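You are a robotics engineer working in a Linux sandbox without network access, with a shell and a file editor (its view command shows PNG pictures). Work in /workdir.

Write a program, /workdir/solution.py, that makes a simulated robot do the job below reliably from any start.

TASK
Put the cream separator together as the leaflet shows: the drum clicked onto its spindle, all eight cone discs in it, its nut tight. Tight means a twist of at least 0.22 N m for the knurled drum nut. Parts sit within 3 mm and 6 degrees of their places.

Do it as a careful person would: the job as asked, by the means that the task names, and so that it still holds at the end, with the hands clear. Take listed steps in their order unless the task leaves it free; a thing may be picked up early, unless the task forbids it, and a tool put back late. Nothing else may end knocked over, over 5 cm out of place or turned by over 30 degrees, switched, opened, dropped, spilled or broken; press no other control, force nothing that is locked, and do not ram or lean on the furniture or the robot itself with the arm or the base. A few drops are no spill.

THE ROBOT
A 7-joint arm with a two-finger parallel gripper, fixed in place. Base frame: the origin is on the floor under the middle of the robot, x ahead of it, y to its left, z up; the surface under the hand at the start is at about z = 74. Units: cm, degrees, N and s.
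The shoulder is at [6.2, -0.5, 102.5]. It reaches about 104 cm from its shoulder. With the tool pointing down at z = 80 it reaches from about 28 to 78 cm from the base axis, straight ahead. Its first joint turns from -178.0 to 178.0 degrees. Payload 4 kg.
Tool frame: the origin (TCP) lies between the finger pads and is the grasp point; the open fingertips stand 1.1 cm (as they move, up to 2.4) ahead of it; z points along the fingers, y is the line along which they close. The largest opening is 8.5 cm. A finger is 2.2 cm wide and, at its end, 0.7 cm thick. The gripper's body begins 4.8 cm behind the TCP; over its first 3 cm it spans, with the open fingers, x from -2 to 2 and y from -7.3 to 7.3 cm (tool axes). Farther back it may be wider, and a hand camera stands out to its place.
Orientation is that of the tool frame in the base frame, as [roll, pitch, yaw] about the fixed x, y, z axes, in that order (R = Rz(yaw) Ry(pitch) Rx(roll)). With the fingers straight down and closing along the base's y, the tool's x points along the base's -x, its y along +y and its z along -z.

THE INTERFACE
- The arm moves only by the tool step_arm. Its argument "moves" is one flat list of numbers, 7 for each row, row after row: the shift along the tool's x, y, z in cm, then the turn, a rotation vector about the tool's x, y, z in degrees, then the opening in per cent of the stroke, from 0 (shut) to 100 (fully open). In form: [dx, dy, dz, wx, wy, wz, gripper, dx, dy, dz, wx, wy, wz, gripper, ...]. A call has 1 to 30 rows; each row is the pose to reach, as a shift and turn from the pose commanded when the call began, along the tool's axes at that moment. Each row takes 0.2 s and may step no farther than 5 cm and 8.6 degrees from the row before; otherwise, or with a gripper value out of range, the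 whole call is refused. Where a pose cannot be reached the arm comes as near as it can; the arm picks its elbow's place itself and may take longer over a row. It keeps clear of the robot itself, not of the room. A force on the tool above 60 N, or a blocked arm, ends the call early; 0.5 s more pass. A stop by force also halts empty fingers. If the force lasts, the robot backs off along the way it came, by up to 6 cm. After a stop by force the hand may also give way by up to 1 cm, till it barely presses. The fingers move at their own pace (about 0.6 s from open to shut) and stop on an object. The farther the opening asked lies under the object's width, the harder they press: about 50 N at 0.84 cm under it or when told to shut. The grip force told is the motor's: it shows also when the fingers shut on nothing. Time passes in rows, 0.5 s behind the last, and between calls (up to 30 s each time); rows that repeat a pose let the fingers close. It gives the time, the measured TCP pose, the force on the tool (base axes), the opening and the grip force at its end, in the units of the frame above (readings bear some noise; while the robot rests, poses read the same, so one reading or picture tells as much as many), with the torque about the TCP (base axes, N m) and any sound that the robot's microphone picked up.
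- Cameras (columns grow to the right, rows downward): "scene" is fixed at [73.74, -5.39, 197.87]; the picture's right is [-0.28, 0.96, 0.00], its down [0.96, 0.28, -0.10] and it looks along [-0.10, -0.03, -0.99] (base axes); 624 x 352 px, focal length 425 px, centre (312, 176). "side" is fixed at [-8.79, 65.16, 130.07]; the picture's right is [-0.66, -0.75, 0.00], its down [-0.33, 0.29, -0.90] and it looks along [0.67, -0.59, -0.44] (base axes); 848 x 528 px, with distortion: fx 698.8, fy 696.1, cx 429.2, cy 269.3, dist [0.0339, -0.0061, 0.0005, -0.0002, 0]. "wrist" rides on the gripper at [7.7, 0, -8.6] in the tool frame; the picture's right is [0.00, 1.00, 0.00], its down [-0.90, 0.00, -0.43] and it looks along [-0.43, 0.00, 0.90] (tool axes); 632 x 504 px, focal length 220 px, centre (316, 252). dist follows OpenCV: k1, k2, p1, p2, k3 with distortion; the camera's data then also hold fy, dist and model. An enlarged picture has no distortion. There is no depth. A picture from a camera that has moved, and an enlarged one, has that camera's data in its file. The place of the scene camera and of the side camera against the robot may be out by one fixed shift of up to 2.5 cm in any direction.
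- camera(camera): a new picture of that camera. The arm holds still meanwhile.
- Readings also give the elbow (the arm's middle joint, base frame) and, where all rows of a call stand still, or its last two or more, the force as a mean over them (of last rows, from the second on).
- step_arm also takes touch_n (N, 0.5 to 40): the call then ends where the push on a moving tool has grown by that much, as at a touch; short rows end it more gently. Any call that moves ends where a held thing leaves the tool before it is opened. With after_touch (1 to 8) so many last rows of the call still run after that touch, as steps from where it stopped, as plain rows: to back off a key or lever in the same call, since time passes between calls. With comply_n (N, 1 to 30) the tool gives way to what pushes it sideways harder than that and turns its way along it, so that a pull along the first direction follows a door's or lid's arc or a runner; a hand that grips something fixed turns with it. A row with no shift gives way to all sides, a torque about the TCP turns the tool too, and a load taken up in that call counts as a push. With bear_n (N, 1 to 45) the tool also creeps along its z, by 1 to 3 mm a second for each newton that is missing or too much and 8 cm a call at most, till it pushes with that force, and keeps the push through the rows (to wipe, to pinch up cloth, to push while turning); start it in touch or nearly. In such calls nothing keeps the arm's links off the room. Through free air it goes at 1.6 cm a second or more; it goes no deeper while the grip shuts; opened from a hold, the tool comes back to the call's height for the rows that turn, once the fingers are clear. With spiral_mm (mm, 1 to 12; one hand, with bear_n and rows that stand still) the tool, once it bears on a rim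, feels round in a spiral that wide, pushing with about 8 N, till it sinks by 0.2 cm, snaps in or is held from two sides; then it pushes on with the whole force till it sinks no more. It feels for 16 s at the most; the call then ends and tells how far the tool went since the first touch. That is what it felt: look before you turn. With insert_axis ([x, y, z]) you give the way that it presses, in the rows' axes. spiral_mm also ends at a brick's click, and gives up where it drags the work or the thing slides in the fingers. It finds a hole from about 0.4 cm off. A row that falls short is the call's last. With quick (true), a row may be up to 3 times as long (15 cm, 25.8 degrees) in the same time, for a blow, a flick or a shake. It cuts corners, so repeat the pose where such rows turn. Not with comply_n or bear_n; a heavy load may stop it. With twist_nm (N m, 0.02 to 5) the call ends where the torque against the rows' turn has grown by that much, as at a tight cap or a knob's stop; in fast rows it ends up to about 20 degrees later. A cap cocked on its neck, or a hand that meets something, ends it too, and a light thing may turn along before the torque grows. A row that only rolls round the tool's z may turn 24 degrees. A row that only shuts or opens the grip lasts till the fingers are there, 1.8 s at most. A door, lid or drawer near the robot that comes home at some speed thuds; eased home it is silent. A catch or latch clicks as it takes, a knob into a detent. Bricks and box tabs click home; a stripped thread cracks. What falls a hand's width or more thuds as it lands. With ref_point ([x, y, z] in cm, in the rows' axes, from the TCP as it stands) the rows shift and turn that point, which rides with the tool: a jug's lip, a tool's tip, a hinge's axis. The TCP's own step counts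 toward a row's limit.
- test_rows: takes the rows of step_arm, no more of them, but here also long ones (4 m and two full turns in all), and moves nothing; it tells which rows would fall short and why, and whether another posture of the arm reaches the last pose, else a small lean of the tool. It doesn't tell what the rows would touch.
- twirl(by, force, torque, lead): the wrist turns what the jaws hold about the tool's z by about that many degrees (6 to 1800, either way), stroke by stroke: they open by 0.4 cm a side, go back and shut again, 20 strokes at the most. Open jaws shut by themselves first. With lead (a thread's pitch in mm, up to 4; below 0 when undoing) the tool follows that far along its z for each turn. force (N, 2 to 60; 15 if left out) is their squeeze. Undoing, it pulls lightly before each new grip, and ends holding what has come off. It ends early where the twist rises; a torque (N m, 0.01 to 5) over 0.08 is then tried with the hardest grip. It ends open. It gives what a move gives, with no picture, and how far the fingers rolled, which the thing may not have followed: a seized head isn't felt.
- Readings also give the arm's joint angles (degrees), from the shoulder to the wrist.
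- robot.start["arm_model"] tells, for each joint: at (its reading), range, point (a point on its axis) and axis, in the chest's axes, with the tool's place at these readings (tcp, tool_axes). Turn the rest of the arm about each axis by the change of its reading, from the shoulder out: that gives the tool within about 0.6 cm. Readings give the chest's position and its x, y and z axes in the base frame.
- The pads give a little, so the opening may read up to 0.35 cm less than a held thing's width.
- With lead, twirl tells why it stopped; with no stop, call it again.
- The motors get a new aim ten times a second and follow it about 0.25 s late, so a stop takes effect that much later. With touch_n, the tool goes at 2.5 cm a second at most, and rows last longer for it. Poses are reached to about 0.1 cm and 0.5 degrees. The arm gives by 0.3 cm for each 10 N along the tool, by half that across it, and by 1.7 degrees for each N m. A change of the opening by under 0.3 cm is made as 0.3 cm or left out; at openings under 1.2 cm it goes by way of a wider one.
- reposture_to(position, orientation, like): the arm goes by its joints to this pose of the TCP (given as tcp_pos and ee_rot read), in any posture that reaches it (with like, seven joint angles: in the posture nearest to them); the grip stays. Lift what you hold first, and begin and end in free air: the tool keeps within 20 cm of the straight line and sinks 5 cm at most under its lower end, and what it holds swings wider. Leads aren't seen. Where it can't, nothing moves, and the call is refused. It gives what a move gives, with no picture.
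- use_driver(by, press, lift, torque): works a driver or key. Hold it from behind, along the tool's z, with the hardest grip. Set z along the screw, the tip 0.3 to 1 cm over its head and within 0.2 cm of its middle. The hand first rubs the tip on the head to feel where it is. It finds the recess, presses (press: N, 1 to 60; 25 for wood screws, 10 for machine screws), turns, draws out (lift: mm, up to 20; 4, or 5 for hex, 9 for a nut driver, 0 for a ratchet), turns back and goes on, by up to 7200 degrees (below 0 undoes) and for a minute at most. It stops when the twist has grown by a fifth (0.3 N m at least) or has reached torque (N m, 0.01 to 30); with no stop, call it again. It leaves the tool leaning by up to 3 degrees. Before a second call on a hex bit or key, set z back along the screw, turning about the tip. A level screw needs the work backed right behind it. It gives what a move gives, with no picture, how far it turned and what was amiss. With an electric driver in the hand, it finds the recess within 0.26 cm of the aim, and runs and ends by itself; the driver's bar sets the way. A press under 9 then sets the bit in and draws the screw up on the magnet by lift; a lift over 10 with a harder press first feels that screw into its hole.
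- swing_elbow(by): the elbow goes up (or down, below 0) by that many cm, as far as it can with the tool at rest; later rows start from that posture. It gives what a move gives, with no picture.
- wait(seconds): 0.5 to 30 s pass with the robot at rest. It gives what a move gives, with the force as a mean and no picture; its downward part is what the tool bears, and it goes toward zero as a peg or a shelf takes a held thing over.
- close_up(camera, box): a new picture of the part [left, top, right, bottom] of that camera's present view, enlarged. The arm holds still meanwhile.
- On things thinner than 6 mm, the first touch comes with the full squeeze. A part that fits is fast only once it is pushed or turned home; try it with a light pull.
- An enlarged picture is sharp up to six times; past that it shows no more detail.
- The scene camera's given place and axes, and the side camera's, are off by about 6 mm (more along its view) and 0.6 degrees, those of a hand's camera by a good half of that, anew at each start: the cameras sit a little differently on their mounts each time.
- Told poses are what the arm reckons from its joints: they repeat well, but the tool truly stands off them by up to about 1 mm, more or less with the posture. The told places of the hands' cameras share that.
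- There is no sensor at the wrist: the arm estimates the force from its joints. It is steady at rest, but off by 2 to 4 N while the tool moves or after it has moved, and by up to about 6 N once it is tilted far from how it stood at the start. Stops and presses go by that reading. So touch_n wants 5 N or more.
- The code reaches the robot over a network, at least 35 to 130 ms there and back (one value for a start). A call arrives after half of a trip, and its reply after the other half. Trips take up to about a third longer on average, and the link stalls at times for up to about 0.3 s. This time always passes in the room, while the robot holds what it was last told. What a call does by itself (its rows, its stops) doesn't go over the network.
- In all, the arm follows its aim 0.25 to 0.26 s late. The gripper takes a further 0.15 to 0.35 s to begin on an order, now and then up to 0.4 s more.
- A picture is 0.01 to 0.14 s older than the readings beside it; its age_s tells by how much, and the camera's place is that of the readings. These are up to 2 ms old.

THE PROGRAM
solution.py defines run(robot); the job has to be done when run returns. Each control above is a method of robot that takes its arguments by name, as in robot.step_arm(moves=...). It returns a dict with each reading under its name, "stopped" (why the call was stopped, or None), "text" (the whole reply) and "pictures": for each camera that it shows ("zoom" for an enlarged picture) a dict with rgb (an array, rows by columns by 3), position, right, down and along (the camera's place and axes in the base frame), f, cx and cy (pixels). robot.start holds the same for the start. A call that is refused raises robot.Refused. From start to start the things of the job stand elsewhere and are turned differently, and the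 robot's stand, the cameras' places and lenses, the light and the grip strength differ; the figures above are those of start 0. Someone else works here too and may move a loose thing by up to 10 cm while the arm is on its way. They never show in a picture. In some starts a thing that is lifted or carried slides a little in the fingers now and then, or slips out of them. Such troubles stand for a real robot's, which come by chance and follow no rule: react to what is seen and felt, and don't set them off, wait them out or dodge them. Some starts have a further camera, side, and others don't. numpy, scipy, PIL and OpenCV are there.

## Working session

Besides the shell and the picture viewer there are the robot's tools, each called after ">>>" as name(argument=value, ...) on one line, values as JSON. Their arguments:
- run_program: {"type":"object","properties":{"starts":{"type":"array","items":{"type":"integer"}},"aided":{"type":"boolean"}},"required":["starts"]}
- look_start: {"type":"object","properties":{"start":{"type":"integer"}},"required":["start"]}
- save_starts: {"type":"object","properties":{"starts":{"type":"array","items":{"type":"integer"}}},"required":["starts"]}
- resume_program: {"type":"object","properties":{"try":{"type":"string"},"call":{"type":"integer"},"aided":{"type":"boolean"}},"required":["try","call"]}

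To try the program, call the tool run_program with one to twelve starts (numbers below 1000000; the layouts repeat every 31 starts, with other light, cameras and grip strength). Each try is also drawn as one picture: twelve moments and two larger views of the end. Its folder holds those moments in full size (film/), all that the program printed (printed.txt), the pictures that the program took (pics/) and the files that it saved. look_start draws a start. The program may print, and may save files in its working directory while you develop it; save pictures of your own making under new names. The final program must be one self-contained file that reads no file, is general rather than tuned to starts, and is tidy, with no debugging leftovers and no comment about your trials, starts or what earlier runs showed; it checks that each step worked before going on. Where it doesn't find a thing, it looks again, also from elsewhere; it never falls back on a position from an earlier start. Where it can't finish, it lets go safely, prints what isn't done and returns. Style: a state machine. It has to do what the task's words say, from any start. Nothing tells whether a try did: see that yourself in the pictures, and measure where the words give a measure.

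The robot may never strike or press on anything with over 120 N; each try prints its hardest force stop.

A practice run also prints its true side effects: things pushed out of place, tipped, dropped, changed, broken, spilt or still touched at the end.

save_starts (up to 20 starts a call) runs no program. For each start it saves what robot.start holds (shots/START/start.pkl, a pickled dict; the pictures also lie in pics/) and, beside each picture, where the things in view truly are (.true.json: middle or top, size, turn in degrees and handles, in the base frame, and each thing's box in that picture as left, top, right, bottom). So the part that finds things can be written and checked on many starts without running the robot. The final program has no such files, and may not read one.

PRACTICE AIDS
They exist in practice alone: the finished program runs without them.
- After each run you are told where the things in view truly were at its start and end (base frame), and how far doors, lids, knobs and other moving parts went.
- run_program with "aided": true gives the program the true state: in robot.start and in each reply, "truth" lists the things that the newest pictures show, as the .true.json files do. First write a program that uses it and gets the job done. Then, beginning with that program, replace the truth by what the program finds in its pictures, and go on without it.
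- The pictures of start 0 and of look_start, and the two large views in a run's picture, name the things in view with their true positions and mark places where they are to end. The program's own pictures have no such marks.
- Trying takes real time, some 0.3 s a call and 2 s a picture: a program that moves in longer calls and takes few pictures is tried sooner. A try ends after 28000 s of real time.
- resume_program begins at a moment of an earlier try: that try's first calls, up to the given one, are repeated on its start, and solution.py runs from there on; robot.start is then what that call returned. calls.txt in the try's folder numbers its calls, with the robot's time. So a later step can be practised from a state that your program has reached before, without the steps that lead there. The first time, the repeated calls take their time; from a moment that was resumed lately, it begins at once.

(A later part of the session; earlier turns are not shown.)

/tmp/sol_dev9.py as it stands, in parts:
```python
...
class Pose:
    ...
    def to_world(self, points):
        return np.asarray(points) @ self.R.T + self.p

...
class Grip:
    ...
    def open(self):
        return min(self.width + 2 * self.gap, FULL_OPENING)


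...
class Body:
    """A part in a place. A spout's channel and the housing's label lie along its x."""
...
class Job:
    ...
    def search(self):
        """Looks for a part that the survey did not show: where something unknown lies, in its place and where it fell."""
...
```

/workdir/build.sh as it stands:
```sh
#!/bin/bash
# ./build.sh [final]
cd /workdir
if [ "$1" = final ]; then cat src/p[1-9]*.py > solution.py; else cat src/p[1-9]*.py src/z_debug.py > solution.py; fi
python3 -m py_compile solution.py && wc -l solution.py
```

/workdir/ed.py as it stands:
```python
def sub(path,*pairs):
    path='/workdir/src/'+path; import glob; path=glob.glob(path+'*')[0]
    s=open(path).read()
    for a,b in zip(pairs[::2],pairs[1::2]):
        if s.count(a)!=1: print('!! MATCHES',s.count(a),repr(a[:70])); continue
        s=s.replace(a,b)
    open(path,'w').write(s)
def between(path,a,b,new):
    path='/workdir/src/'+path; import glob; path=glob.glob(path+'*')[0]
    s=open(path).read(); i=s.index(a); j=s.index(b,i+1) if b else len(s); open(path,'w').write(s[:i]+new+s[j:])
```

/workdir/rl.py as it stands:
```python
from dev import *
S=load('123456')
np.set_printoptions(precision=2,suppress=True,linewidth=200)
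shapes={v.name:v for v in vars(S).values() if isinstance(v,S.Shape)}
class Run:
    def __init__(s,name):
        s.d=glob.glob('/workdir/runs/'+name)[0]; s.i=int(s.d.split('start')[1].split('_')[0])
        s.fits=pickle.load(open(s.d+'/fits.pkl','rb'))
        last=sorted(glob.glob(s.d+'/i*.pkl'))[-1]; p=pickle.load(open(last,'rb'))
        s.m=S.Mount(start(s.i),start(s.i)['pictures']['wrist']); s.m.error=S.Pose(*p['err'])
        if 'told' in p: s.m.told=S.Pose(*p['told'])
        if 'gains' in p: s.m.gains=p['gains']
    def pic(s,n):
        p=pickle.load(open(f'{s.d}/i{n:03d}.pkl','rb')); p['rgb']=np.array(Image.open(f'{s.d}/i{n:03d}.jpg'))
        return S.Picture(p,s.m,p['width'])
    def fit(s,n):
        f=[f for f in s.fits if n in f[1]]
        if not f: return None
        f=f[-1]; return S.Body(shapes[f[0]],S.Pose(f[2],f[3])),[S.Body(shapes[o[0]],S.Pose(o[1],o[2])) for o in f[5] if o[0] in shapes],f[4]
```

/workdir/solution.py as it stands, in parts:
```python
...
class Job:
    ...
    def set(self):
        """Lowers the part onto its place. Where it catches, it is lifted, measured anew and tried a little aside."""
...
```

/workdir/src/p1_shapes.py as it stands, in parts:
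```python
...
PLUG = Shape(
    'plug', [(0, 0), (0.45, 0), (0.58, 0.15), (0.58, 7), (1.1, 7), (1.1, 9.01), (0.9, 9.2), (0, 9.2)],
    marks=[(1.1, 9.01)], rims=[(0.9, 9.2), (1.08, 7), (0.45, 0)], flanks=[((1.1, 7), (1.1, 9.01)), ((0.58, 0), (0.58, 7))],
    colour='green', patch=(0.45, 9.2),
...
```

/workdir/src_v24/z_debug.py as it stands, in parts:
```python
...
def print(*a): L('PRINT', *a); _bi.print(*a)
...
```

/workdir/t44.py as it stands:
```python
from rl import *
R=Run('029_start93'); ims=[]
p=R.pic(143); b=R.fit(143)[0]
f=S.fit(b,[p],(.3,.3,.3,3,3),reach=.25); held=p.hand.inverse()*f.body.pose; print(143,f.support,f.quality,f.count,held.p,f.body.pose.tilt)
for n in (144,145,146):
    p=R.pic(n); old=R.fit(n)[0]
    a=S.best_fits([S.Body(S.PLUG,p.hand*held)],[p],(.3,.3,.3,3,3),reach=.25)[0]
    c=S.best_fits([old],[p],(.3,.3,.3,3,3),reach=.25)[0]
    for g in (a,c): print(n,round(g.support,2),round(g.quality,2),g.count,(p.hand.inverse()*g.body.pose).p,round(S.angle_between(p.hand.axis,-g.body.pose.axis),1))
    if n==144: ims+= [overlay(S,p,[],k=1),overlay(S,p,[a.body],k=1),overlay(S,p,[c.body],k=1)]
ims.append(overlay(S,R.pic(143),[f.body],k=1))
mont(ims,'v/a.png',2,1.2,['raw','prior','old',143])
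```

View /workdir/v/a.png

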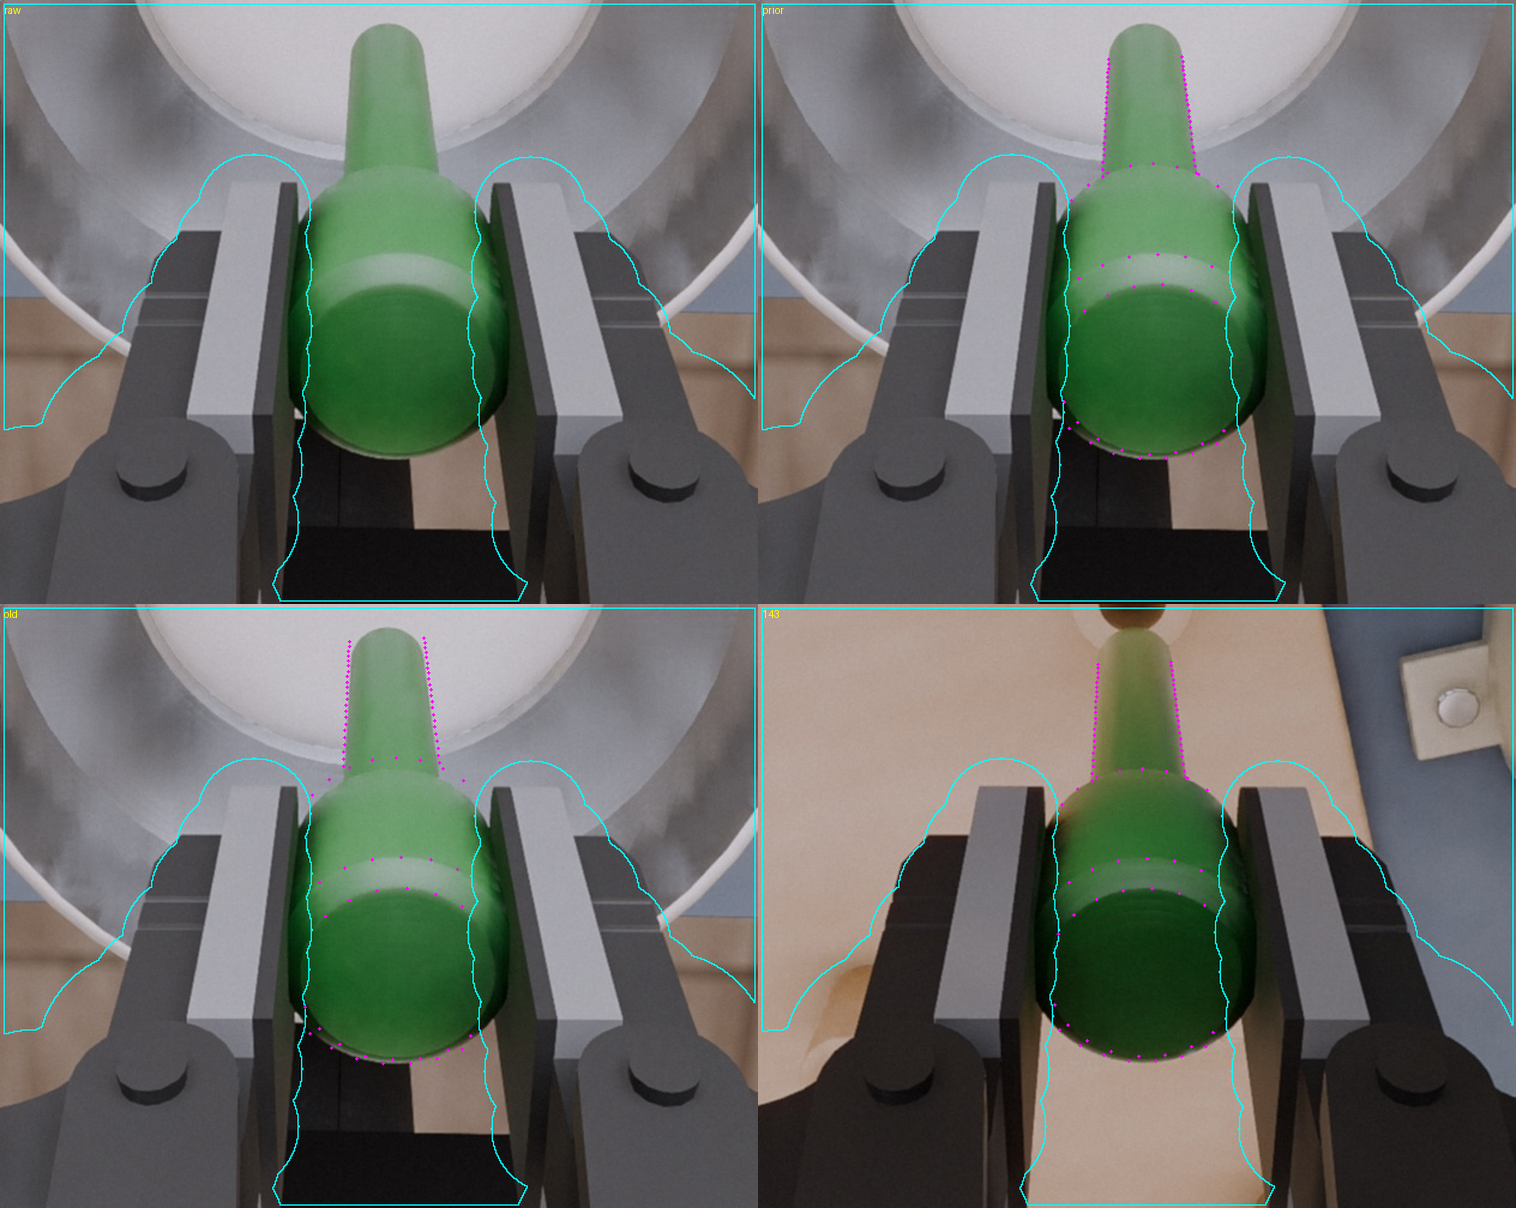

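```bash
cd /workdir && cat > t45.py <<'EOF'
from rl import *
import os
old=S.replace(S.PLUG,outline=[(0, 0), (0.4, 0), (0.52, 0.2), (0.52, 7), (1.1, 7), (1.1, 9.02), (0.9, 9.2), (0, 9.2)],marks=[(1.1, 9.02)], rims=[(0.9, 9.2), (1.1, 7)], flanks=[((1.1, 7), (1.1, 9.02)), ((0.52, 2.4), (0.52, 7))])
V={'old':old,'new':S.PLUG}
for r,z in ((0.58,0.15),(0.57,0.1),(0.56,0.25)):
    V['tip%.2f'%z]=S.replace(S.PLUG,rims=[(0.9,9.2),(1.08,7),(r,z)])
res={k:{} for k in V}
for d in sorted(glob.glob('runs/029_*')+glob.glob('runs/02[12]_*')):
    try: R=Run(os.path.basename(d))
    except Exception: continue
    for f in R.fits:
        if f[0]!='plug' or f[4]<.5 or len(f[1])>3: continue
        pose=S.Pose(f[2],f[3]); others=[S.Body(shapes[o[0]],S.Pose(o[1],o[2])) for o in f[5] if o[0] in shapes]
        try: pics=[R.pic(n) for n in f[1]]
        except Exception: continue
        if '93' in d and 144<=f[1][0]<=151: continue
        near=np.linalg.norm(pics[-1].hand.p-pose.to_world([0,0,8.1]))<1.6
        kind='lying' if pose.tilt>50 else 'held' if near else 'holder' if pose.p[2]<76 else 'tank'
        for k,sh in V.items():
            g=S.fit(S.Body(sh,pose),pics,(.3,.3,.3,3,3),others,.25)
            res[k].setdefault(kind,[]).append((g.support,g.quality,g.body.pose.p[2]-74,g.body.pose.tilt,*(g.body.pose.p-pose.p)))
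for kind in res['old']:
    for k in V: a=np.array(res[k][kind]); print(kind,k,len(a),'mean',a.mean(0),'sd',a.std(0)[2:],'min',a.min(0)[:2])
EOF
python t45.py
```

```text
holder old 43 mean [ 0.95  0.58  0.68  0.33  0.01  0.   -0.01] sd [0.25 0.22 0.01 0.01 0.02] min [0.81 0.49]
holder new 43 mean [0.98 0.61 0.7  0.72 0.08 0.02 0.02] sd [0.25 0.22 0.02 0.06 0.02] min [0.93 0.53]
holder tip0.15 43 mean [0.95 0.58 0.7  0.84 0.08 0.01 0.02] sd [0.25 0.31 0.08 0.07 0.02] min [0.88 0.51]
holder tip0.10 43 mean [0.95 0.58 0.7  0.84 0.08 0.01 0.02] sd [0.25 0.32 0.08 0.07 0.02] min [0.89 0.51]
holder tip0.25 43 mean [0.95 0.58 0.7  0.87 0.08 0.01 0.02] sd [0.25 0.34 0.08 0.07 0.02] min [0.9  0.51]
held old 46 mean [ 0.91  0.52 20.66  0.8  -0.   -0.   -0.  ] sd [10.43  0.96  0.02  0.01  0.01] min [0.78 0.43]
held new 46 mean [ 0.93  0.59 20.69  1.06  0.04  0.05  0.02] sd [10.42  0.59  0.12  0.11  0.04] min [0.62 0.34]
held tip0.15 46 mean [ 0.92  0.57 20.69  0.89  0.    0.03  0.02] sd [10.43  0.64  0.09  0.11  0.03] min [0.63 0.31]
held tip0.10 46 mean [ 0.93  0.57 20.69  0.89  0.    0.03  0.02] sd [10.43  0.64  0.09  0.11  0.03] min [0.63 0.31]
held tip0.25 46 mean [ 0.92  0.58 20.69  0.97  0.03  0.04  0.02] sd [10.43  0.63  0.1   0.11  0.04] min [0.62 0.33]
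lying old 61 mean [ 0.81  0.44  8.55 88.52 -0.    0.   -0.  ] sd [10.47  7.91  0.01  0.02  0.05] min [0.48 0.25]
lying new 61 mean [ 0.89  0.53  8.52 88.39  0.   -0.02 -0.02] sd [10.49  7.85  0.07  0.09  0.16] min [0.45 0.22]
lying tip0.15 61 mean [ 0.88  0.52  8.53 88.41  0.01 -0.02 -0.02] sd [10.5   7.76  0.08  0.09  0.16] min [0.49 0.23]
lying tip0.10 61 mean [ 0.88  0.52  8.52 88.33  0.01 -0.02 -0.03] sd [10.51  7.78  0.07  0.09  0.15] min [0.5  0.23]
lying tip0.25 61 mean [ 0.87  0.51  8.55 88.52  0.01 -0.02  0.  ] sd [10.49  7.76  0.07  0.09  0.17] min [0.47 0.23]
tank old 28 mean [ 0.9   0.57 20.43  5.49 -0.01 -0.    0.  ] sd [ 5.29 13.29  0.01  0.02  0.02] min [0.51 0.21]
tank new 28 mean [ 0.93  0.61 20.44  5.42  0.03  0.01  0.01] sd [ 5.29 13.22  0.09  0.05  0.02] min [0.51 0.23]
tank tip0.15 28 mean [ 0.93  0.61 20.44  5.41  0.02  0.02  0.01] sd [ 5.29 13.21  0.08  0.06  0.02] min [0.51 0.23]
tank tip0.10 28 mean [ 0.93  0.61 20.44  5.43  0.03  0.02  0.01] sd [ 5.29 13.24  0.09  0.06  0.02] min [0.51 0.23]
tank tip0.25 28 mean [ 0.93  0.61 20.44  5.42  0.03  0.01  0.01] sd [ 5.29 13.23  0.09  0.06  0.02] min [0.51 0.23]
```

```bash
cd /workdir && python - <<'EOF'
s=open('t45.py').read()
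a=s.index("for r,z in ((0.58"); b=s.index("res={")
s=s[:a]+"""for r in (0.56,0.57):
  for h in (1.08,1.1):
    V['r%.2f h%.2f'%(r,h)]=S.replace(S.PLUG,rims=[(0.9,9.2),(h,7),(r,0.12)],flanks=[((1.1, 7), (1.1, 9.01)), ((r, 0), (r, 7))])
"""+s[b:]
open('t45.py','w').write(s)
EOF
python t45.py
```

```text
holder old 43 mean [ 0.95  0.58  0.68  0.33  0.01  0.   -0.01] sd [0.25 0.22 0.01 0.01 0.02] min [0.81 0.49]
holder new 43 mean [0.98 0.61 0.7  0.72 0.08 0.02 0.02] sd [0.25 0.22 0.02 0.06 0.02] min [0.93 0.53]
holder r0.56 h1.08 43 mean [0.95 0.55 0.7  0.92 0.09 0.01 0.02] sd [0.25 0.32 0.09 0.07 0.02] min [0.89 0.48]
holder r0.56 h1.10 43 mean [0.95 0.55 0.69 0.75 0.07 0.01 0.01] sd [0.25 0.33 0.06 0.06 0.02] min [0.9  0.48]
holder r0.57 h1.08 43 mean [0.95 0.57 0.7  0.88 0.08 0.   0.02] sd [0.25 0.32 0.08 0.07 0.02] min [0.9  0.49]
holder r0.57 h1.10 43 mean [0.95 0.56 0.69 0.71 0.07 0.   0.01] sd [0.25 0.32 0.06 0.06 0.02] min [0.89 0.49]
held old 46 mean [ 0.91  0.52 20.66  0.8  -0.   -0.   -0.  ] sd [10.43  0.96  0.02  0.01  0.01] min [0.78 0.43]
held new 46 mean [ 0.93  0.59 20.69  1.06  0.04  0.05  0.02] sd [10.42  0.59  0.12  0.11  0.04] min [0.62 0.34]
held r0.56 h1.08 46 mean [ 0.94  0.52 20.69  0.9   0.02  0.03  0.02] sd [10.43  0.65  0.09  0.1   0.04] min [0.72 0.38]
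held r0.56 h1.10 46 mean [ 0.94  0.52 20.67  0.86 -0.    0.03  0.01] sd [10.43  0.68  0.08  0.1   0.03] min [0.77 0.38]
held r0.57 h1.08 46 mean [ 0.94  0.55 20.69  0.89  0.01  0.03  0.02] sd [10.43  0.64  0.09  0.11  0.04] min [0.68 0.33]
held r0.57 h1.10 46 mean [ 0.94  0.54 20.68  0.86 -0.01  0.03  0.01] sd [10.43  0.66  0.08  0.11  0.03] min [0.68 0.35]
lying old 61 mean [ 0.81  0.44  8.55 88.52 -0.    0.   -0.  ] sd [10.47  7.91  0.01  0.02  0.05] min [0.48 0.25]
lying new 61 mean [ 0.89  0.53  8.52 88.39  0.   -0.02 -0.02] sd [10.49  7.85  0.07  0.09  0.16] min [0.45 0.22]
lying r0.56 h1.08 61 mean [ 0.87  0.49  8.55 88.49  0.01 -0.01 -0.  ] sd [10.51  7.76  0.07  0.09  0.15] min [0.49 0.24]
lying r0.56 h1.10 61 mean [ 0.87  0.49  8.54 88.47  0.01 -0.01 -0.01] sd [10.52  7.75  0.07  0.09  0.15] min [0.48 0.23]
lying r0.57 h1.08 61 mean [ 0.88  0.51  8.54 88.44  0.01 -0.02 -0.01] sd [10.5   7.75  0.07  0.09  0.14] min [0.49 0.22]
lying r0.57 h1.10 61 mean [ 0.88  0.5   8.54 88.45  0.01 -0.02 -0.01] sd [10.5   7.75  0.07  0.09  0.14] min [0.49 0.21]
tank old 28 mean [ 0.9   0.57 20.43  5.49 -0.01 -0.    0.  ] sd [ 5.29 13.29  0.01  0.02  0.02] min [0.51 0.21]
tank new 28 mean [ 0.93  0.61 20.44  5.42  0.03  0.01  0.01] sd [ 5.29 13.22  0.09  0.05  0.02] min [0.51 0.23]
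tank r0.56 h1.08 28 mean [ 0.92  0.57 20.44  5.43  0.03  0.02  0.01] sd [ 5.29 13.18  0.09  0.06  0.02] min [0.5  0.23]
tank r0.56 h1.10 28 mean [ 0.9   0.57 20.43  5.39  0.    0.01  0.01] sd [ 5.29 13.2   0.06  0.06  0.02] min [0.49 0.23]
tank r0.57 h1.08 28 mean [ 0.93  0.6  20.44  5.43  0.03  0.02  0.01] sd [ 5.29 13.19  0.09  0.06  0.02] min [0.51 0.23]
tank r0.57 h1.10 28 mean [ 0.93  0.59 20.43  5.38 -0.    0.01  0.01] sd [ 5.29 13.19  0.06  0.06  0.02] min [0.5  0.21]
```

```bash
cd /workdir && python - <<'EOF'
from ed import *
sub('p1', """    'plug', [(0, 0), (0.45, 0), (0.58, 0.15), (0.58, 7), (1.1, 7), (1.1, 9.01), (0.9, 9.2), (0, 9.2)],
    marks=[(1.1, 9.01)], rims=[(0.9, 9.2), (1.08, 7), (0.45, 0)], flanks=[((1.1, 7), (1.1, 9.01)), ((0.58, 0), (0.58, 7))],""",
"""    'plug', [(0, 0), (0.45, 0), (0.58, 0.12), (0.58, 7), (1.1, 7), (1.1, 9.01), (0.9, 9.2), (0, 9.2)],
    marks=[(1.1, 9.01)], rims=[(0.9, 9.2), (1.1, 7), (0.58, 0.12)], flanks=[((1.1, 7), (1.1, 9.01)), ((0.58, 0), (0.58, 7))],""")
EOF
python t44.py; grep -h "catches\|aside" runs/029_*/log.txt | head; cat sm.py; ./build.sh; python -m pyflakes solution.py 2>&1 | head
```

```text
143 0.9777777777777777 0.5541594294150717 90 [-0.91  0.07  9.36] 0.6496831610990593
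144 1.0 0.63 89 [-0.89  0.07  9.29] 7.2
144 0.81 0.42 84 [-0.18  0.04  9.  ] 4.4
145 1.0 0.66 89 [-0.93  0.07  9.36] 7.1
145 0.79 0.42 91 [-0.21 -0.    9.04] 4.4
146 1.0 0.65 90 [-0.93  0.06  9.36] 7.2
146 0.59 0.35 92 [0.06 0.08 8.97] 3.1
PRINT set: the plug catches on its way down
"""sm.py RUNGLOB : a short account of runs"""
import sys,glob,re
for d in sorted(glob.glob('/workdir/runs/'+sys.argv[1]),key=lambda d:(d.split('_start')[0],int(d.split('start')[1]))):
    L=open(d+'/log.txt').read().split('\n'); out=[]; st=''; pic=0
    for k,l in enumerate(L):
        m=re.search(r' i\[(?:\d+, )*(\d+)\]',l)
        if m: pic=int(m.group(1))
        if re.match(r'[A-Z]{3,} ',l) and not l.startswith(('PRINT','STOP')): st=l; tries=0
        part=' '.join(st.split()[1:-1])
        if l.startswith('PRINT'): out.append('!%s @%s i%d'%(l[6:70],st.split()[-1],pic))
        if 'plan final=False' in l: out.append('stop(%s)'%part)
        if st.startswith('SET') and "touch_n': 6.5" in l and 'step_' in l and 'changed by' in l and re.match(r'  c\d+ t\d+ step_[23] ',L[k+1]): out.append('catch(%s)'%part.split()[0])
        if 'ASIDE' in l: out.append(re.sub(r'\s+',' ',l.strip())[6:])
        if 'twirl' in l and l.startswith('  c') and 'rose to' in l: out.append('tight')
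        if 'heard' in l: out.append('heard '+l.split('heard:')[1].strip()[:12])
        if st.startswith('CHECK') and part in('plug','drum nut','rubber ring') and l.startswith('  fit') and L[k+1].startswith(('CHOOSE','FINISH')): out.append(part.split()[-1]+re.sub(r'\s+',' ',re.search(r'rel(\[.*?\])',l).group(1))+re.search(r'tilt (\S+)',l).group(1))
    print(d.split('/')[-1],'; '.join(out))
2301 solution.py
python3.13: No module named pyflakes
```

```bash
cd /workdir && python sm.py '029*'; python sm.py '02[0-2]*' | cut -c1-260; cat src/z_debug.py | head -120
```

```text
029_start93 stop(drum base); heard snap; catch(cone); [-0.11 0. 0. ]; [-0.11 0. 0. ]; [-0.11 0. 0. ]; [-0.11 0. 0. ]; [-0.11 0. 0. ]; [-0.11 0. 0. ]; catch(necked); tight; catch(plug); catch(plug); catch(plug); catch(plug); catch(plug); catch(plug); catch(plug); catch(plug); !set: the plug catches on its way down @(c498) i151; stop(plug)
029_start94 stop(drum base); heard snap; catch(cone); [-0.11 0. 0. ]; [-0.11 0. 0. ]; [-0.11 0. 0. ]; [-0.11 0. 0. ]; [-0.11 0. 0. ]; [-0.11 0. 0. ]; [-0.11 0. 0. ]; [-0.11 0. 0. ]; tight
029_start96 stop(drum base); heard snap; tight
029_start97 stop(drum base); heard snap; !grasp: the arm was stopped: stopped in row 6: the held thing lef @(c299) i88; !approach: the drum nut is not where it should be @(c350) i105; tight
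029_start98 stop(drum base); heard snap; !fasten: the drum nut did not get fast @(c338) i96; !fasten: the drum nut did not get fast @(c377) i110; tight
029_start99 stop(drum base); heard snap; catch(cone); [-0.11 0. 0. ]; [-0.11 0. 0. ]; [-0.11 0. 0. ]; [-0.11 0. 0. ]; [-0.11 0. 0. ]; tight
029_start100 stop(drum base); heard snap; tight; !approach: the milk spout is not where it should be @(c354) i102; stop(float); !carry: the arm was stopped: stopped in row 3: the held thing lef @(c501) i145
029_start102 stop(drum base); heard snap; tight
029_start103 stop(drum base); heard snap; tight
029_start104 stop(drum base); heard snap; catch(cone); [-0.11 0. 0. ]; [-0.11 0. 0. ]; tight; !approach: the cream spout is not where it should be @(c395) i114
020_start15 stop(drum base); stop(drum base); heard snap; tight
020_start20 stop(drum base); stop(drum base); heard snap; catch(necked); catch(drum); tight; !grasp: the arm was stopped: stopped in row 5: the held thing lef @(c391) i110
020_start21 stop(drum base); !approach: the drum base is not where it was @(c49) i17; heard snap; tight
020_start25 stop(drum base); heard snap; !approach: the drum hood is not where it should be @(c295) i85; heard thud | stopp; !carry: the arm was stopped: stopped in row 17: the held thing le @(c353) i102; !plan: no hold was found for the drum nut @(c371) i109;
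021_start0 stop(drum base); heard thud; !carry: dropped on purpose @12.07] i21; stop(drum base); heard snap; heard thud; !carry: dropped on purpose @19.89] i44; heard thud; !carry: dropped on purpose @21.65] i61; heard thud; !carry: dropped on purpose @21.64] 
021_start1 stop(drum base); heard thud; !carry: dropped on purpose @21.07] i21; !search: the drum base was not found @(c82) i30; !search: the drum base was not found @(c105) i40; !search: the drum base was not found @(c124) i48; !search: the drum base was not 
021_start3 stop(drum base); !carry: dropped on purpose @12.01] i21; !recover: the arm was stopped: stopped in row 8: the held thing l @(c65) i21; !search: the drum base was not found @(c81) i35; !search: the drum base was not found @(c109) i47; !search: the dr
021_start4 stop(drum base); heard thud; !carry: dropped on purpose @12.09] i21; stop(drum base); catch(drum); catch(drum); catch(drum); catch(drum); catch(drum); catch(drum); catch(drum); catch(drum); !set: the drum base catches on its way down @(c96) i40; sto
022_start7 !grasp: the arm was stopped: stopped in row 5: the force on the t @(c34) i15; heard thud; !carry: dropped on purpose @11.74] i26; heard thud; !carry: dropped on purpose @19.41] i47; heard thud; !carry: dropped on purpose @22.32] i65; stop(float); he
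022_start9 !survey: the views of the housing do not agree @(c2) i10; !survey: the views of the housing do not agree @(c25) i20; !survey: the views of the housing do not agree @(c48) i31; !survey: the views of the housing do not agree @(c74) i41; !survey: the v
022_start10 !survey: the views of the housing do not agree @(c2) i10; !carry: dropped on purpose @11.83] i26; !carry: dropped on purpose @11.15] i47; !carry: dropped on purpose @14.03] i65; !carry: a place is out of reach @(c247) i82; heard thud; !carry: dropp
022_start11 !carry: dropped on purpose @13.01] i16; !plan: no hold was found for the milk spout @(c79) i31; !plan: no hold was found for the milk spout @(c116) i47; !plan: no hold was found for the milk spout @(c133) i54; !plan: no hold was found for the milk 


# ================================================================ development only
import pickle as _pk, time as _tm, builtins as _bi
from PIL import Image as _Im
np.set_printoptions(precision=2, suppress=True, linewidth=200)
_log = open('log.txt', 'w', buffering=1)
_n = {'pic': 0, 'call': 2, 'job': None}
def L(*a): _bi.print(*a, file=_log)
def print(*a): L('PRINT', *a); _bi.print(*a)
_call = Arm.call
def call(self, control, **a):
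    want = None
    if control == 'step_arm':
        m = a['moves'][-7:]; want = self.aim * Pose(turn(m[3:6]), np.array(m[:3]))
    r = _call(self, control, **a); _n['call'] += 1
    if control == 'twirl' or (r['stopped'] and 'changed by as much' not in r['stopped']): L('STOP', r['stopped'], r['wrist_torque'])
    opts = {k: v for k, v in a.items() if k not in ('moves', 'position', 'orientation', 'like')}
    extra = [l for l in r['text'].split('\n') if not l.startswith(('time', 'tcp_pos', 'ee_rot', 'contact_f', 'wrist_t', 'width', 'grasp_f', 'joint', 'elbow', 'chest'))]
    L('  c%d t%.0f %s%s %s p%s%s F%s w%.2f/%.0f q%s %s' % (_n['call'], r['time'], control[:5], len(a.get('moves', [])) // 7 or '', opts or '', self.pose.p - 74 * UP,
      '' if want is None else ' e%s %.1f' % (self.pose.p - want.p, want.gap(self.pose)[1]), np.round(r['contact_force']).astype(int), r['width'], r['grasp_force'], np.round(self.joints).astype(int), ' | '.join(extra)[:400]))
    return r
Arm.call = call
_rest = Arm.rest
def rest(self): _rest(self); _n['call'] += 1
Arm.rest = rest
_pic = Arm.picture
def picture(self, points=None):
    p = _pic(self, points); _n['pic'] += 1; _n['call'] += 1; p.n = _n['pic']
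    _Im.fromarray(p.rgb).save('i%03d.jpg' % p.n, quality=95)
    c = p.hand * p.mount.told
    _pk.dump(dict(position=c.p, right=c.R[:, 0], down=c.R[:, 1], along=c.R[:, 2], f=p.f, cx=p.centre[0] + .5, cy=p.centre[1] + .5, width=self.width, err=(p.mount.error.R, p.mount.error.p), told=(p.mount.told.R, p.mount.told.p), gains=p.mount.gains), open('i%03d.pkl' % p.n, 'wb'))
    return p
Arm.picture = picture
_fit = fit
_fits = []
_quiet = [0]
def _note(f, body, pictures, others, tag='fit'):
    j = _n['job']; b = f.body
    rel = b.pose.p - j.scene.stack[0].pose.p if j.scene.stack else b.pose.p
    L('  %s %s i%s sup %.2f q%.2f n%d p%s rel%s moved%s tilt %.1f' % (tag, b.shape.name, [p.n for p in pictures], f.support, f.quality, f.count, b.pose.p - 74 * UP, rel, b.pose.p - body.pose.p, b.pose.tilt))
    _fits.append((b.shape.name, [p.n for p in pictures], b.pose.R, b.pose.p, f.support, [(o.shape.name, o.pose.R, o.pose.p) for o in others]))
    _pk.dump(_fits, open('fits.pkl', 'wb'))
def fit(body, pictures, slack, others=(), reach=0.4, **k):
    f = _fit(body, pictures, slack, others, reach, **k)
    if not _quiet[0] and (len(pictures) < 4 or k.get('free_mount') or f.support > .4): _note(f, body, pictures, others)
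    return f
_bf = best_fits
def best_fits(guesses, pictures, slack, others=(), reach=0.3):
    import sys
    _quiet[0] += 1; r = _bf(guesses, pictures, slack, others, reach); _quiet[0] -= 1
    who = sys._getframe(1).f_code.co_name
    if who == 'refit': _note(r[0], guesses[0], pictures, others)
    elif who == '<genexpr>': _n.setdefault('mh', []).append((r[0], guesses[0], pictures))
    return r
_mh = Job.measure_held
def measure_held(self):
    _n['mh'] = []
    try: _mh(self)
    finally:
        if len(_n['mh']) == 2:
            (a, g, ps), (b, _, _) = _n['mh']; _note(b if b.quality > a.quality + 0.04 else a, g, ps, ())
            if b.quality > a.quality + 0.04: L('  SLID q %.2f -> %.2f' % (a.quality, b.quality), self.arm.pose.R.T @ (b.body.middle - g.middle))
Job.measure_held = measure_held
_fn = Scene.find_near
def find_near(self, shape, point, reach, pictures, but=None):
    t = _tm.process_time(); r = _fn(self, shape, point, reach, pictures, but)
    if r: _note(r, Body(shape, upright(*point)), pictures, self.bodies(but), 'fit near %.0fs' % (_tm.process_time() - t))
    else: L('  nothing near', point)
    return r
Scene.find_near = find_near
_bs = best_shift
def best_shift(body, pictures, shifts, others=(), **k):
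    import sys
    r = _bs(body, pictures, shifts, others, **k)
    if sys._getframe(1).f_code.co_name == 'check_surroundings': L('  near %s i%d %.2f' % (body.shape.name, pictures[0].n, r[1]))
    return r
_cm = shows_its_colour
def shows_its_colour(*a):
    r = _cm(*a)
    if not r: L('  wrong colour', a[0].shape.name)
    return r
_hd = headed
def headed(body, pictures, *a, **k):
    r = _hd(body, pictures, *a, **k); L('  headed %s %.1f score %.2f' % (body.shape.name, bearing(r[0].pose.R[:, 0]), r[1]))
    return r
def _wrap_state(name):
    f = getattr(Job, name)
    def g(self):
        _n['job'] = self; t = _tm.process_time()
        L('%s %s (c%d)' % (name.upper(), self.steps[0].shape.name if self.steps else '', _n['call']))
        if name in ('choose', 'plan') and self.steps and (name == 'plan' or _n.get('fresh')):
            sc = self.scene; enc = lambda t: ('block', t.pose.R, t.pose.p, t.size) if isinstance(t, Block) else (t.shape.name, t.pose.R, t.pose.p)
            _pk.dump(dict(stack=[enc(t) for t in sc.stack], loose=[enc(t) for t in sc.loose], fixtures=[enc(t) for t in sc.fixtures], top=np.packbits(sc.top), shape=sc.top.shape, racks=[(s.name, p) for s, p in sc.racks]), open('scene_c%03d.pkl' % _n['call'], 'wb'))
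        _n['fresh'] = name == 'survey'
        try: r = f(self)
        except Setback: raise
        except Exception:
            import traceback; L('BUG', traceback.format_exc()); _bi.print('BUG'); raise
        if name == 'plan': L('  plan final=%s %s | %s side %s drop %s rise %.1f cost %.1f %.1f cpu %.1f' % (self.final, '%s side %d lean %d r%.0f h%.1f tilt %.0f>%.0f' % (self.part.shape.name, self.pick.hold.side, self.pick.hold.lean, self.pick.hold.grip.radius, self.pick.hold.grip.height, self.pick.part.tilt, self.place.part.tilt), self.place.part.p, self.place.hold.side, self.place.drop, self.place.rise, self.pick.cost, self.place.cost, _tm.process_time() - t))
        if name == 'survey': L('  mount', self.arm.mount.error.p, turn_vector(self.arm.mount.error.R), 'housing', self.scene.stack[0].pose.p, 'label %.0f' % bearing(self.scene.stack[0].pose.R[:, 0]), [(b.shape.name, np.round(b.pose.p[:2]).tolist(), round(b.pose.tilt)) for b in self.scene.loose])
        if name == 'set' and self.aside.any(): L('  ASIDE', self.aside)
        if name in ('grasp', 'set') and self.held: L('  held', self.held.pose.p - self.pick.hold.tool.inverse().p, '%.1f' % angle_between(self.held.pose.axis, self.pick.hold.tool.inverse().axis))
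        return r
    setattr(Job, name, g)
for _s in State:
    if hasattr(Job, _s.name.lower()): _wrap_state(_s.name.lower())

# ---- practice only: lets parts fall on purpose, to test the recovery
import os as _os
SAB = None
#SABHOOK
if SAB:
    _rng = np.random.default_rng(int(_tm.time() * 1000) % 2 ** 31)
    _dropped = {}
    _init = Job.__init__
    def init(self, robot):
        _init(self, robot)
        if SAB['group'] == 'A':
            nd = SAB.get('discs', 2)
```

```bash
cd /workdir && cat > t46.py <<'EOF'
import glob,re,numpy as np
np.set_printoptions(precision=2,suppress=True,linewidth=200)
for d in sorted(glob.glob('runs/029_*')):
    L=open(d+'/log.txt').read().split('\n'); st=''; R={}
    for k,l in enumerate(L):
        if re.match(r'[A-Z]{3,} ',l) and not l.startswith(('PRINT','STOP')): st=l
        if st.startswith('CHECK') and l.startswith('  fit'):
            part=' '.join(st.split()[1:-1]); v=np.array(re.search(r'rel\[(.*?)\]',l).group(1).split(),float)
            if np.hypot(*v[:2])<.6: R.setdefault(part,[]).append([*v[:2],float(re.search(r'tilt (\S+)',l).group(1))])
    h=[l for l in L if 'mount' in l][0]; h=re.search(r'housing (\[.*?\])',h).group(1)
    print(d[9:],h,*[k.split()[-1][:4]+str(np.mean(v,0)[:2]) for k,v in R.items() if k in('drum base','cone disc','necked disc','drum hood','drum nut','plug')], 'CATCH' if any('ASIDE' in l for l in L) else '')
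EOF
python t46.py; grep -n -A14 "^SET cone disc" runs/029_start94/log.txt | head -40 | cut -c1-250
```

```text
start100 [53.46  7.14 74.  ] base[0.06 0.03] disc[0.05 0.01] disc[-0.03  0.02] hood[-0.01 -0.08] nut[ 0.   -0.01] plug[0.01 0.01] 
start102 [53.38  2.18 74.14] base[0.04 0.02] disc[ 0.02 -0.02] disc[-0.04  0.03] hood[0.01 0.  ] nut[-0.04  0.01] plug[0.07 0.11] 
start103 [63.48  7.25 74.06] base[ 0.04 -0.01] disc[0.03 0.01] disc[-0.01 -0.02] hood[-0.05 -0.03] nut[-0.03 -0.01] plug[0.03 0.06] 
start104 [48.42  7.27 74.  ] base[ 0.02 -0.02] disc[-0.02 -0.01] disc[-0.04 -0.02] hood[-0.02  0.02] nut[0.02 0.03] plug[-0.11  0.11] CATCH
start93 [58.45 -2.64 74.05] base[-0.02  0.04] disc[0.   0.01] disc[-0.14 -0.01] hood[ 0.08 -0.02] nut[-0.06  0.01] plug[ 0.11 -0.02] CATCH
start94 [58.31 -2.71 74.04] base[-0.07 -0.03] disc[-0.   -0.03] disc[-0.13 -0.03] hood[0.03 0.07] nut[-0.08  0.02] plug[ 0.15 -0.03] CATCH
start96 [53.42 12.24 74.07] base[0.03 0.05] disc[0.04 0.03] disc[-0.02  0.01] hood[0.02 0.  ] nut[-0.04  0.01] plug[ 0.09 -0.02] 
start97 [48.33  2.19 74.07] base[ 0.07 -0.01] disc[0.02 0.02] disc[-0.07 -0.02] hood[-0.02 -0.07] nut[-0.03  0.04] plug[-0.01  0.06] 
start98 [58.37  2.3  74.03] base[0.05 0.02] disc[ 0.01 -0.  ] disc[0.   0.01] hood[ 0.02 -0.01] nut[-0.03  0.03] plug[ 0.1  -0.05] 
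start99 [53.46  7.16 74.04] base[0.01 0.01] disc[ 0.01 -0.  ] disc[-0.11 -0.04] hood[-0.08  0.01] nut[-0.04  0.01] plug[0.02 0.04] CATCH
187:SET cone disc (c117)
188-  fit cone disc i[36] sup 1.00 q0.70 n101 p[58.25 -2.77 20.42] rel[-0.06 -0.05 20.38] moved[-0.03 -0.03  0.02] tilt 0.4
189-  c120 t249 step_1  p[57.75 -2.76 21.15] e[ 0.02 -0.06 -0.04] 0.2 F[ 0  0 -1] w5.32/43 q[ 16  20  27 108 -22  32  26] 
190-  c121 t253 step_30 {'touch_n': 6.5} p[57.67 -2.74 17.64] e[-0.06 -0.04  5.19] 0.4 F[-2  0 -1] w5.32/43 q[ 13  23  23 111 -26  26  29] stopped in row 18: the force on the tool changed by as much as was asked; the commanded pose now lies on the ro
191-  c122 t254 step_3  p[57.78 -2.75 18.88] e[ 0.11 -0.01  0.04] 0.1 F[-1  1 -4] w5.32/44 q[ 14  22  24 110 -25  28  28] 
192-  fit cone disc i[37] sup 1.00 q0.71 n101 p[58.34 -2.77 17.39] rel[ 0.02 -0.06 17.36] moved[-0.   -0.   -0.02] tilt 0.4
193-  c125 t256 step_1  p[57.66 -2.78 18.85] e[ 0.04 -0.08 -0.02] 0.4 F[-1  0 -3] w5.32/43 q[ 15  22  25 111 -24  27  28] 
194-  c126 t257 step_1  p[57.65 -2.65 18.86] e[ 0.05  0.01 -0.02] 0.6 F[-1  0 -2] w5.32/43 q[ 15  22  25 110 -24  27  27] 
195-  c127 t264 step_29 {'touch_n': 6.5} p[57.62 -2.68 11.6 ] e[ 0.    0.02 -0.01] 0.3 F[-1 -1  0] w5.32/42 q[  6  29  13 115 -32  14  36] 
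196-  ASIDE [-0.11  0.    0.  ]
197-  held [-0.    0.   -0.05] 1.2
198-RELEASE cone disc (c127)
199-  c128 t265 step_2  p[57.62 -2.68 11.6 ] e[ 0.    0.01 -0.01] 0.2 F[ 0 -1  0] w6.60/0 q[  6  29  13 115 -32  14  36] mean force: [-0.58, -0.64, -0.16]
200-  c129 t267 step_7  p[57.63 -2.67 21.99] e[0.01 0.02 0.03] 0.2 F[-1  1 -3] w6.60/0 q[ 17  19  27 108 -20  32  23] 
201-CHECK cone disc (c129)
--
227:SET cone disc (c144)
228-  fit cone disc i[43] sup 1.00 q0.69 n113 p[58.34 -2.72 20.4 ] rel[ 0.03 -0.01 20.37] moved[ 0.01 -0.02 -0.03] tilt 0.1
229-  c147 t294 step_1  p[58.27 -2.69 21.39] e[ 0.05 -0.01 -0.04] 0.1 F[-1  2  0] w5.32/43 q[ 14  35  29  79 -15  70  16] 
230-  c148 t300 step_28 {'touch_n': 6.5} p[58.25 -2.71 14.82] e[ 0.03 -0.03 -0.01] 0.2 F[-3  2  1] w5.32/43 q[ 14  39  28  85 -19  61  19] 
231-  ASIDE [-0.11  0.    0.  ]
232-  held [-0.02 -0.01  0.05] 1.5
233-RELEASE cone disc (c148)
234-  c149 t301 step_2  p[58.25 -2.71 14.82] e[ 0.02 -0.02 -0.01] 0.2 F[-3  3  1] w6.60/0 q[ 14  39  28  85 -19  61  19] mean force: [-2.7, 2.55, 0.95]
235-  c150 t303 step_5  p[58.19 -2.68 22.06] e[-0.05  0.01 -0.03] 0.0 F[ 0  0 -2] w6.60/0 q[ 15  34  30  78 -16  71  17] 
236-CHECK cone disc (c150)
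237-  fit cone disc i[44] sup 0.98 q0.65 n118 p[58.38 -2.74  9.85] rel[ 0.07 -0.02  9.82] moved[ 0.07 -0.02  0.07] tilt 1.8
238-JUDGE cone disc (c151)
239-CHOOSE cone disc (c151)
240-PLAN cone disc (c151)
241-  plan final=True cone disc side 195 lean 8 r0 h0.2 tilt 0>0 | [58.31 -2.71 84.39] side 180 drop 2.6000000000000005 rise 10.1 cost 0.6 3.2 cpu 2.4
--
263:SET cone disc (c165)
264-  fit cone disc i[49] sup 0.98 q0.65 n122 p[58.28 -2.77 20.38] rel[-0.03 -0.05 20.34] moved[-0.03 -0.05  0.01] tilt 0.2
265-  c168 t330 step_1  p[58.   -2.77 21.31] e[-0.01 -0.06 -0.06] 0.3 F[-1  2  1] w5.32/42 q[ 14  29  28  89 -17  58  19] 
266-  c169 t331 step_1  p[58.   -2.63 21.32] e[-0.01  0.05 -0.08] 0.2 F[-1  1  1] w5.32/43 q[ 14  29  28  89 -17  58  19] 
267-  c170 t332 step_1  p[58.   -2.71 21.44] e[-0.01  0.02  0.02] 0.3 F[-2  1  0] w5.32/44 q[ 14  29  28  89 -17  58  19] 
268-  c171 t338 step_28 {'touch_n': 6.5} p[58.   -2.74 14.61] e[-0.01 -0.03  0.02] 0.2 F[-1  1  0] w5.32/43 q[ 12  34  25  95 -20  47  22] 
269-  ASIDE [-0.11  0.    0.  ]
270-  held [-0.01  0.02 -0.  ] 0.2
```

```bash
cd /workdir && ./build.sh final && cat > unused.py <<'EOF'
import ast,re,collections
s=open('solution.py').read(); t=ast.parse(s)
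words=collections.Counter(re.findall(r'[A-Za-z_]\w*',s))
names=set()
for n in ast.walk(t):
    if isinstance(n,(ast.FunctionDef,ast.ClassDef)): names.add(n.name)
    elif isinstance(n,ast.Name) and isinstance(n.ctx,ast.Store): names.add(n.id)
    elif isinstance(n,ast.Attribute) and isinstance(n.ctx,ast.Store): names.add(n.attr)
    elif isinstance(n,ast.alias): names.add(n.asname or n.name)
print('once:',[n for n in names if words[n]<2])
for f in ast.walk(t):
    if isinstance(f,ast.FunctionDef):
        loads={n.id for n in ast.walk(f) if isinstance(n,ast.Name) and isinstance(n.ctx,ast.Load)}
        st={n.id for n in ast.walk(f) if isinstance(n,ast.Name) and isinstance(n.ctx,ast.Store)}|{a.arg for a in f.args.args}
        u=st-loads-{'_','self'}
        if u: print(f.name,u)
print('long lines',sum(len(l)>130 for l in s.split('\n')),max(map(len,s.split('\n'))),'lines',s.count('\n'))
EOF
python unused.py; ./build.sh
```

```text
2085 solution.py
once: ['__post_init__', 'recover', 'release', 'judge', 'search', '__mul__', 'carry', 'fasten', 'approach', 'grasp']
long lines 2 142 lines 2085
2301 solution.py
```

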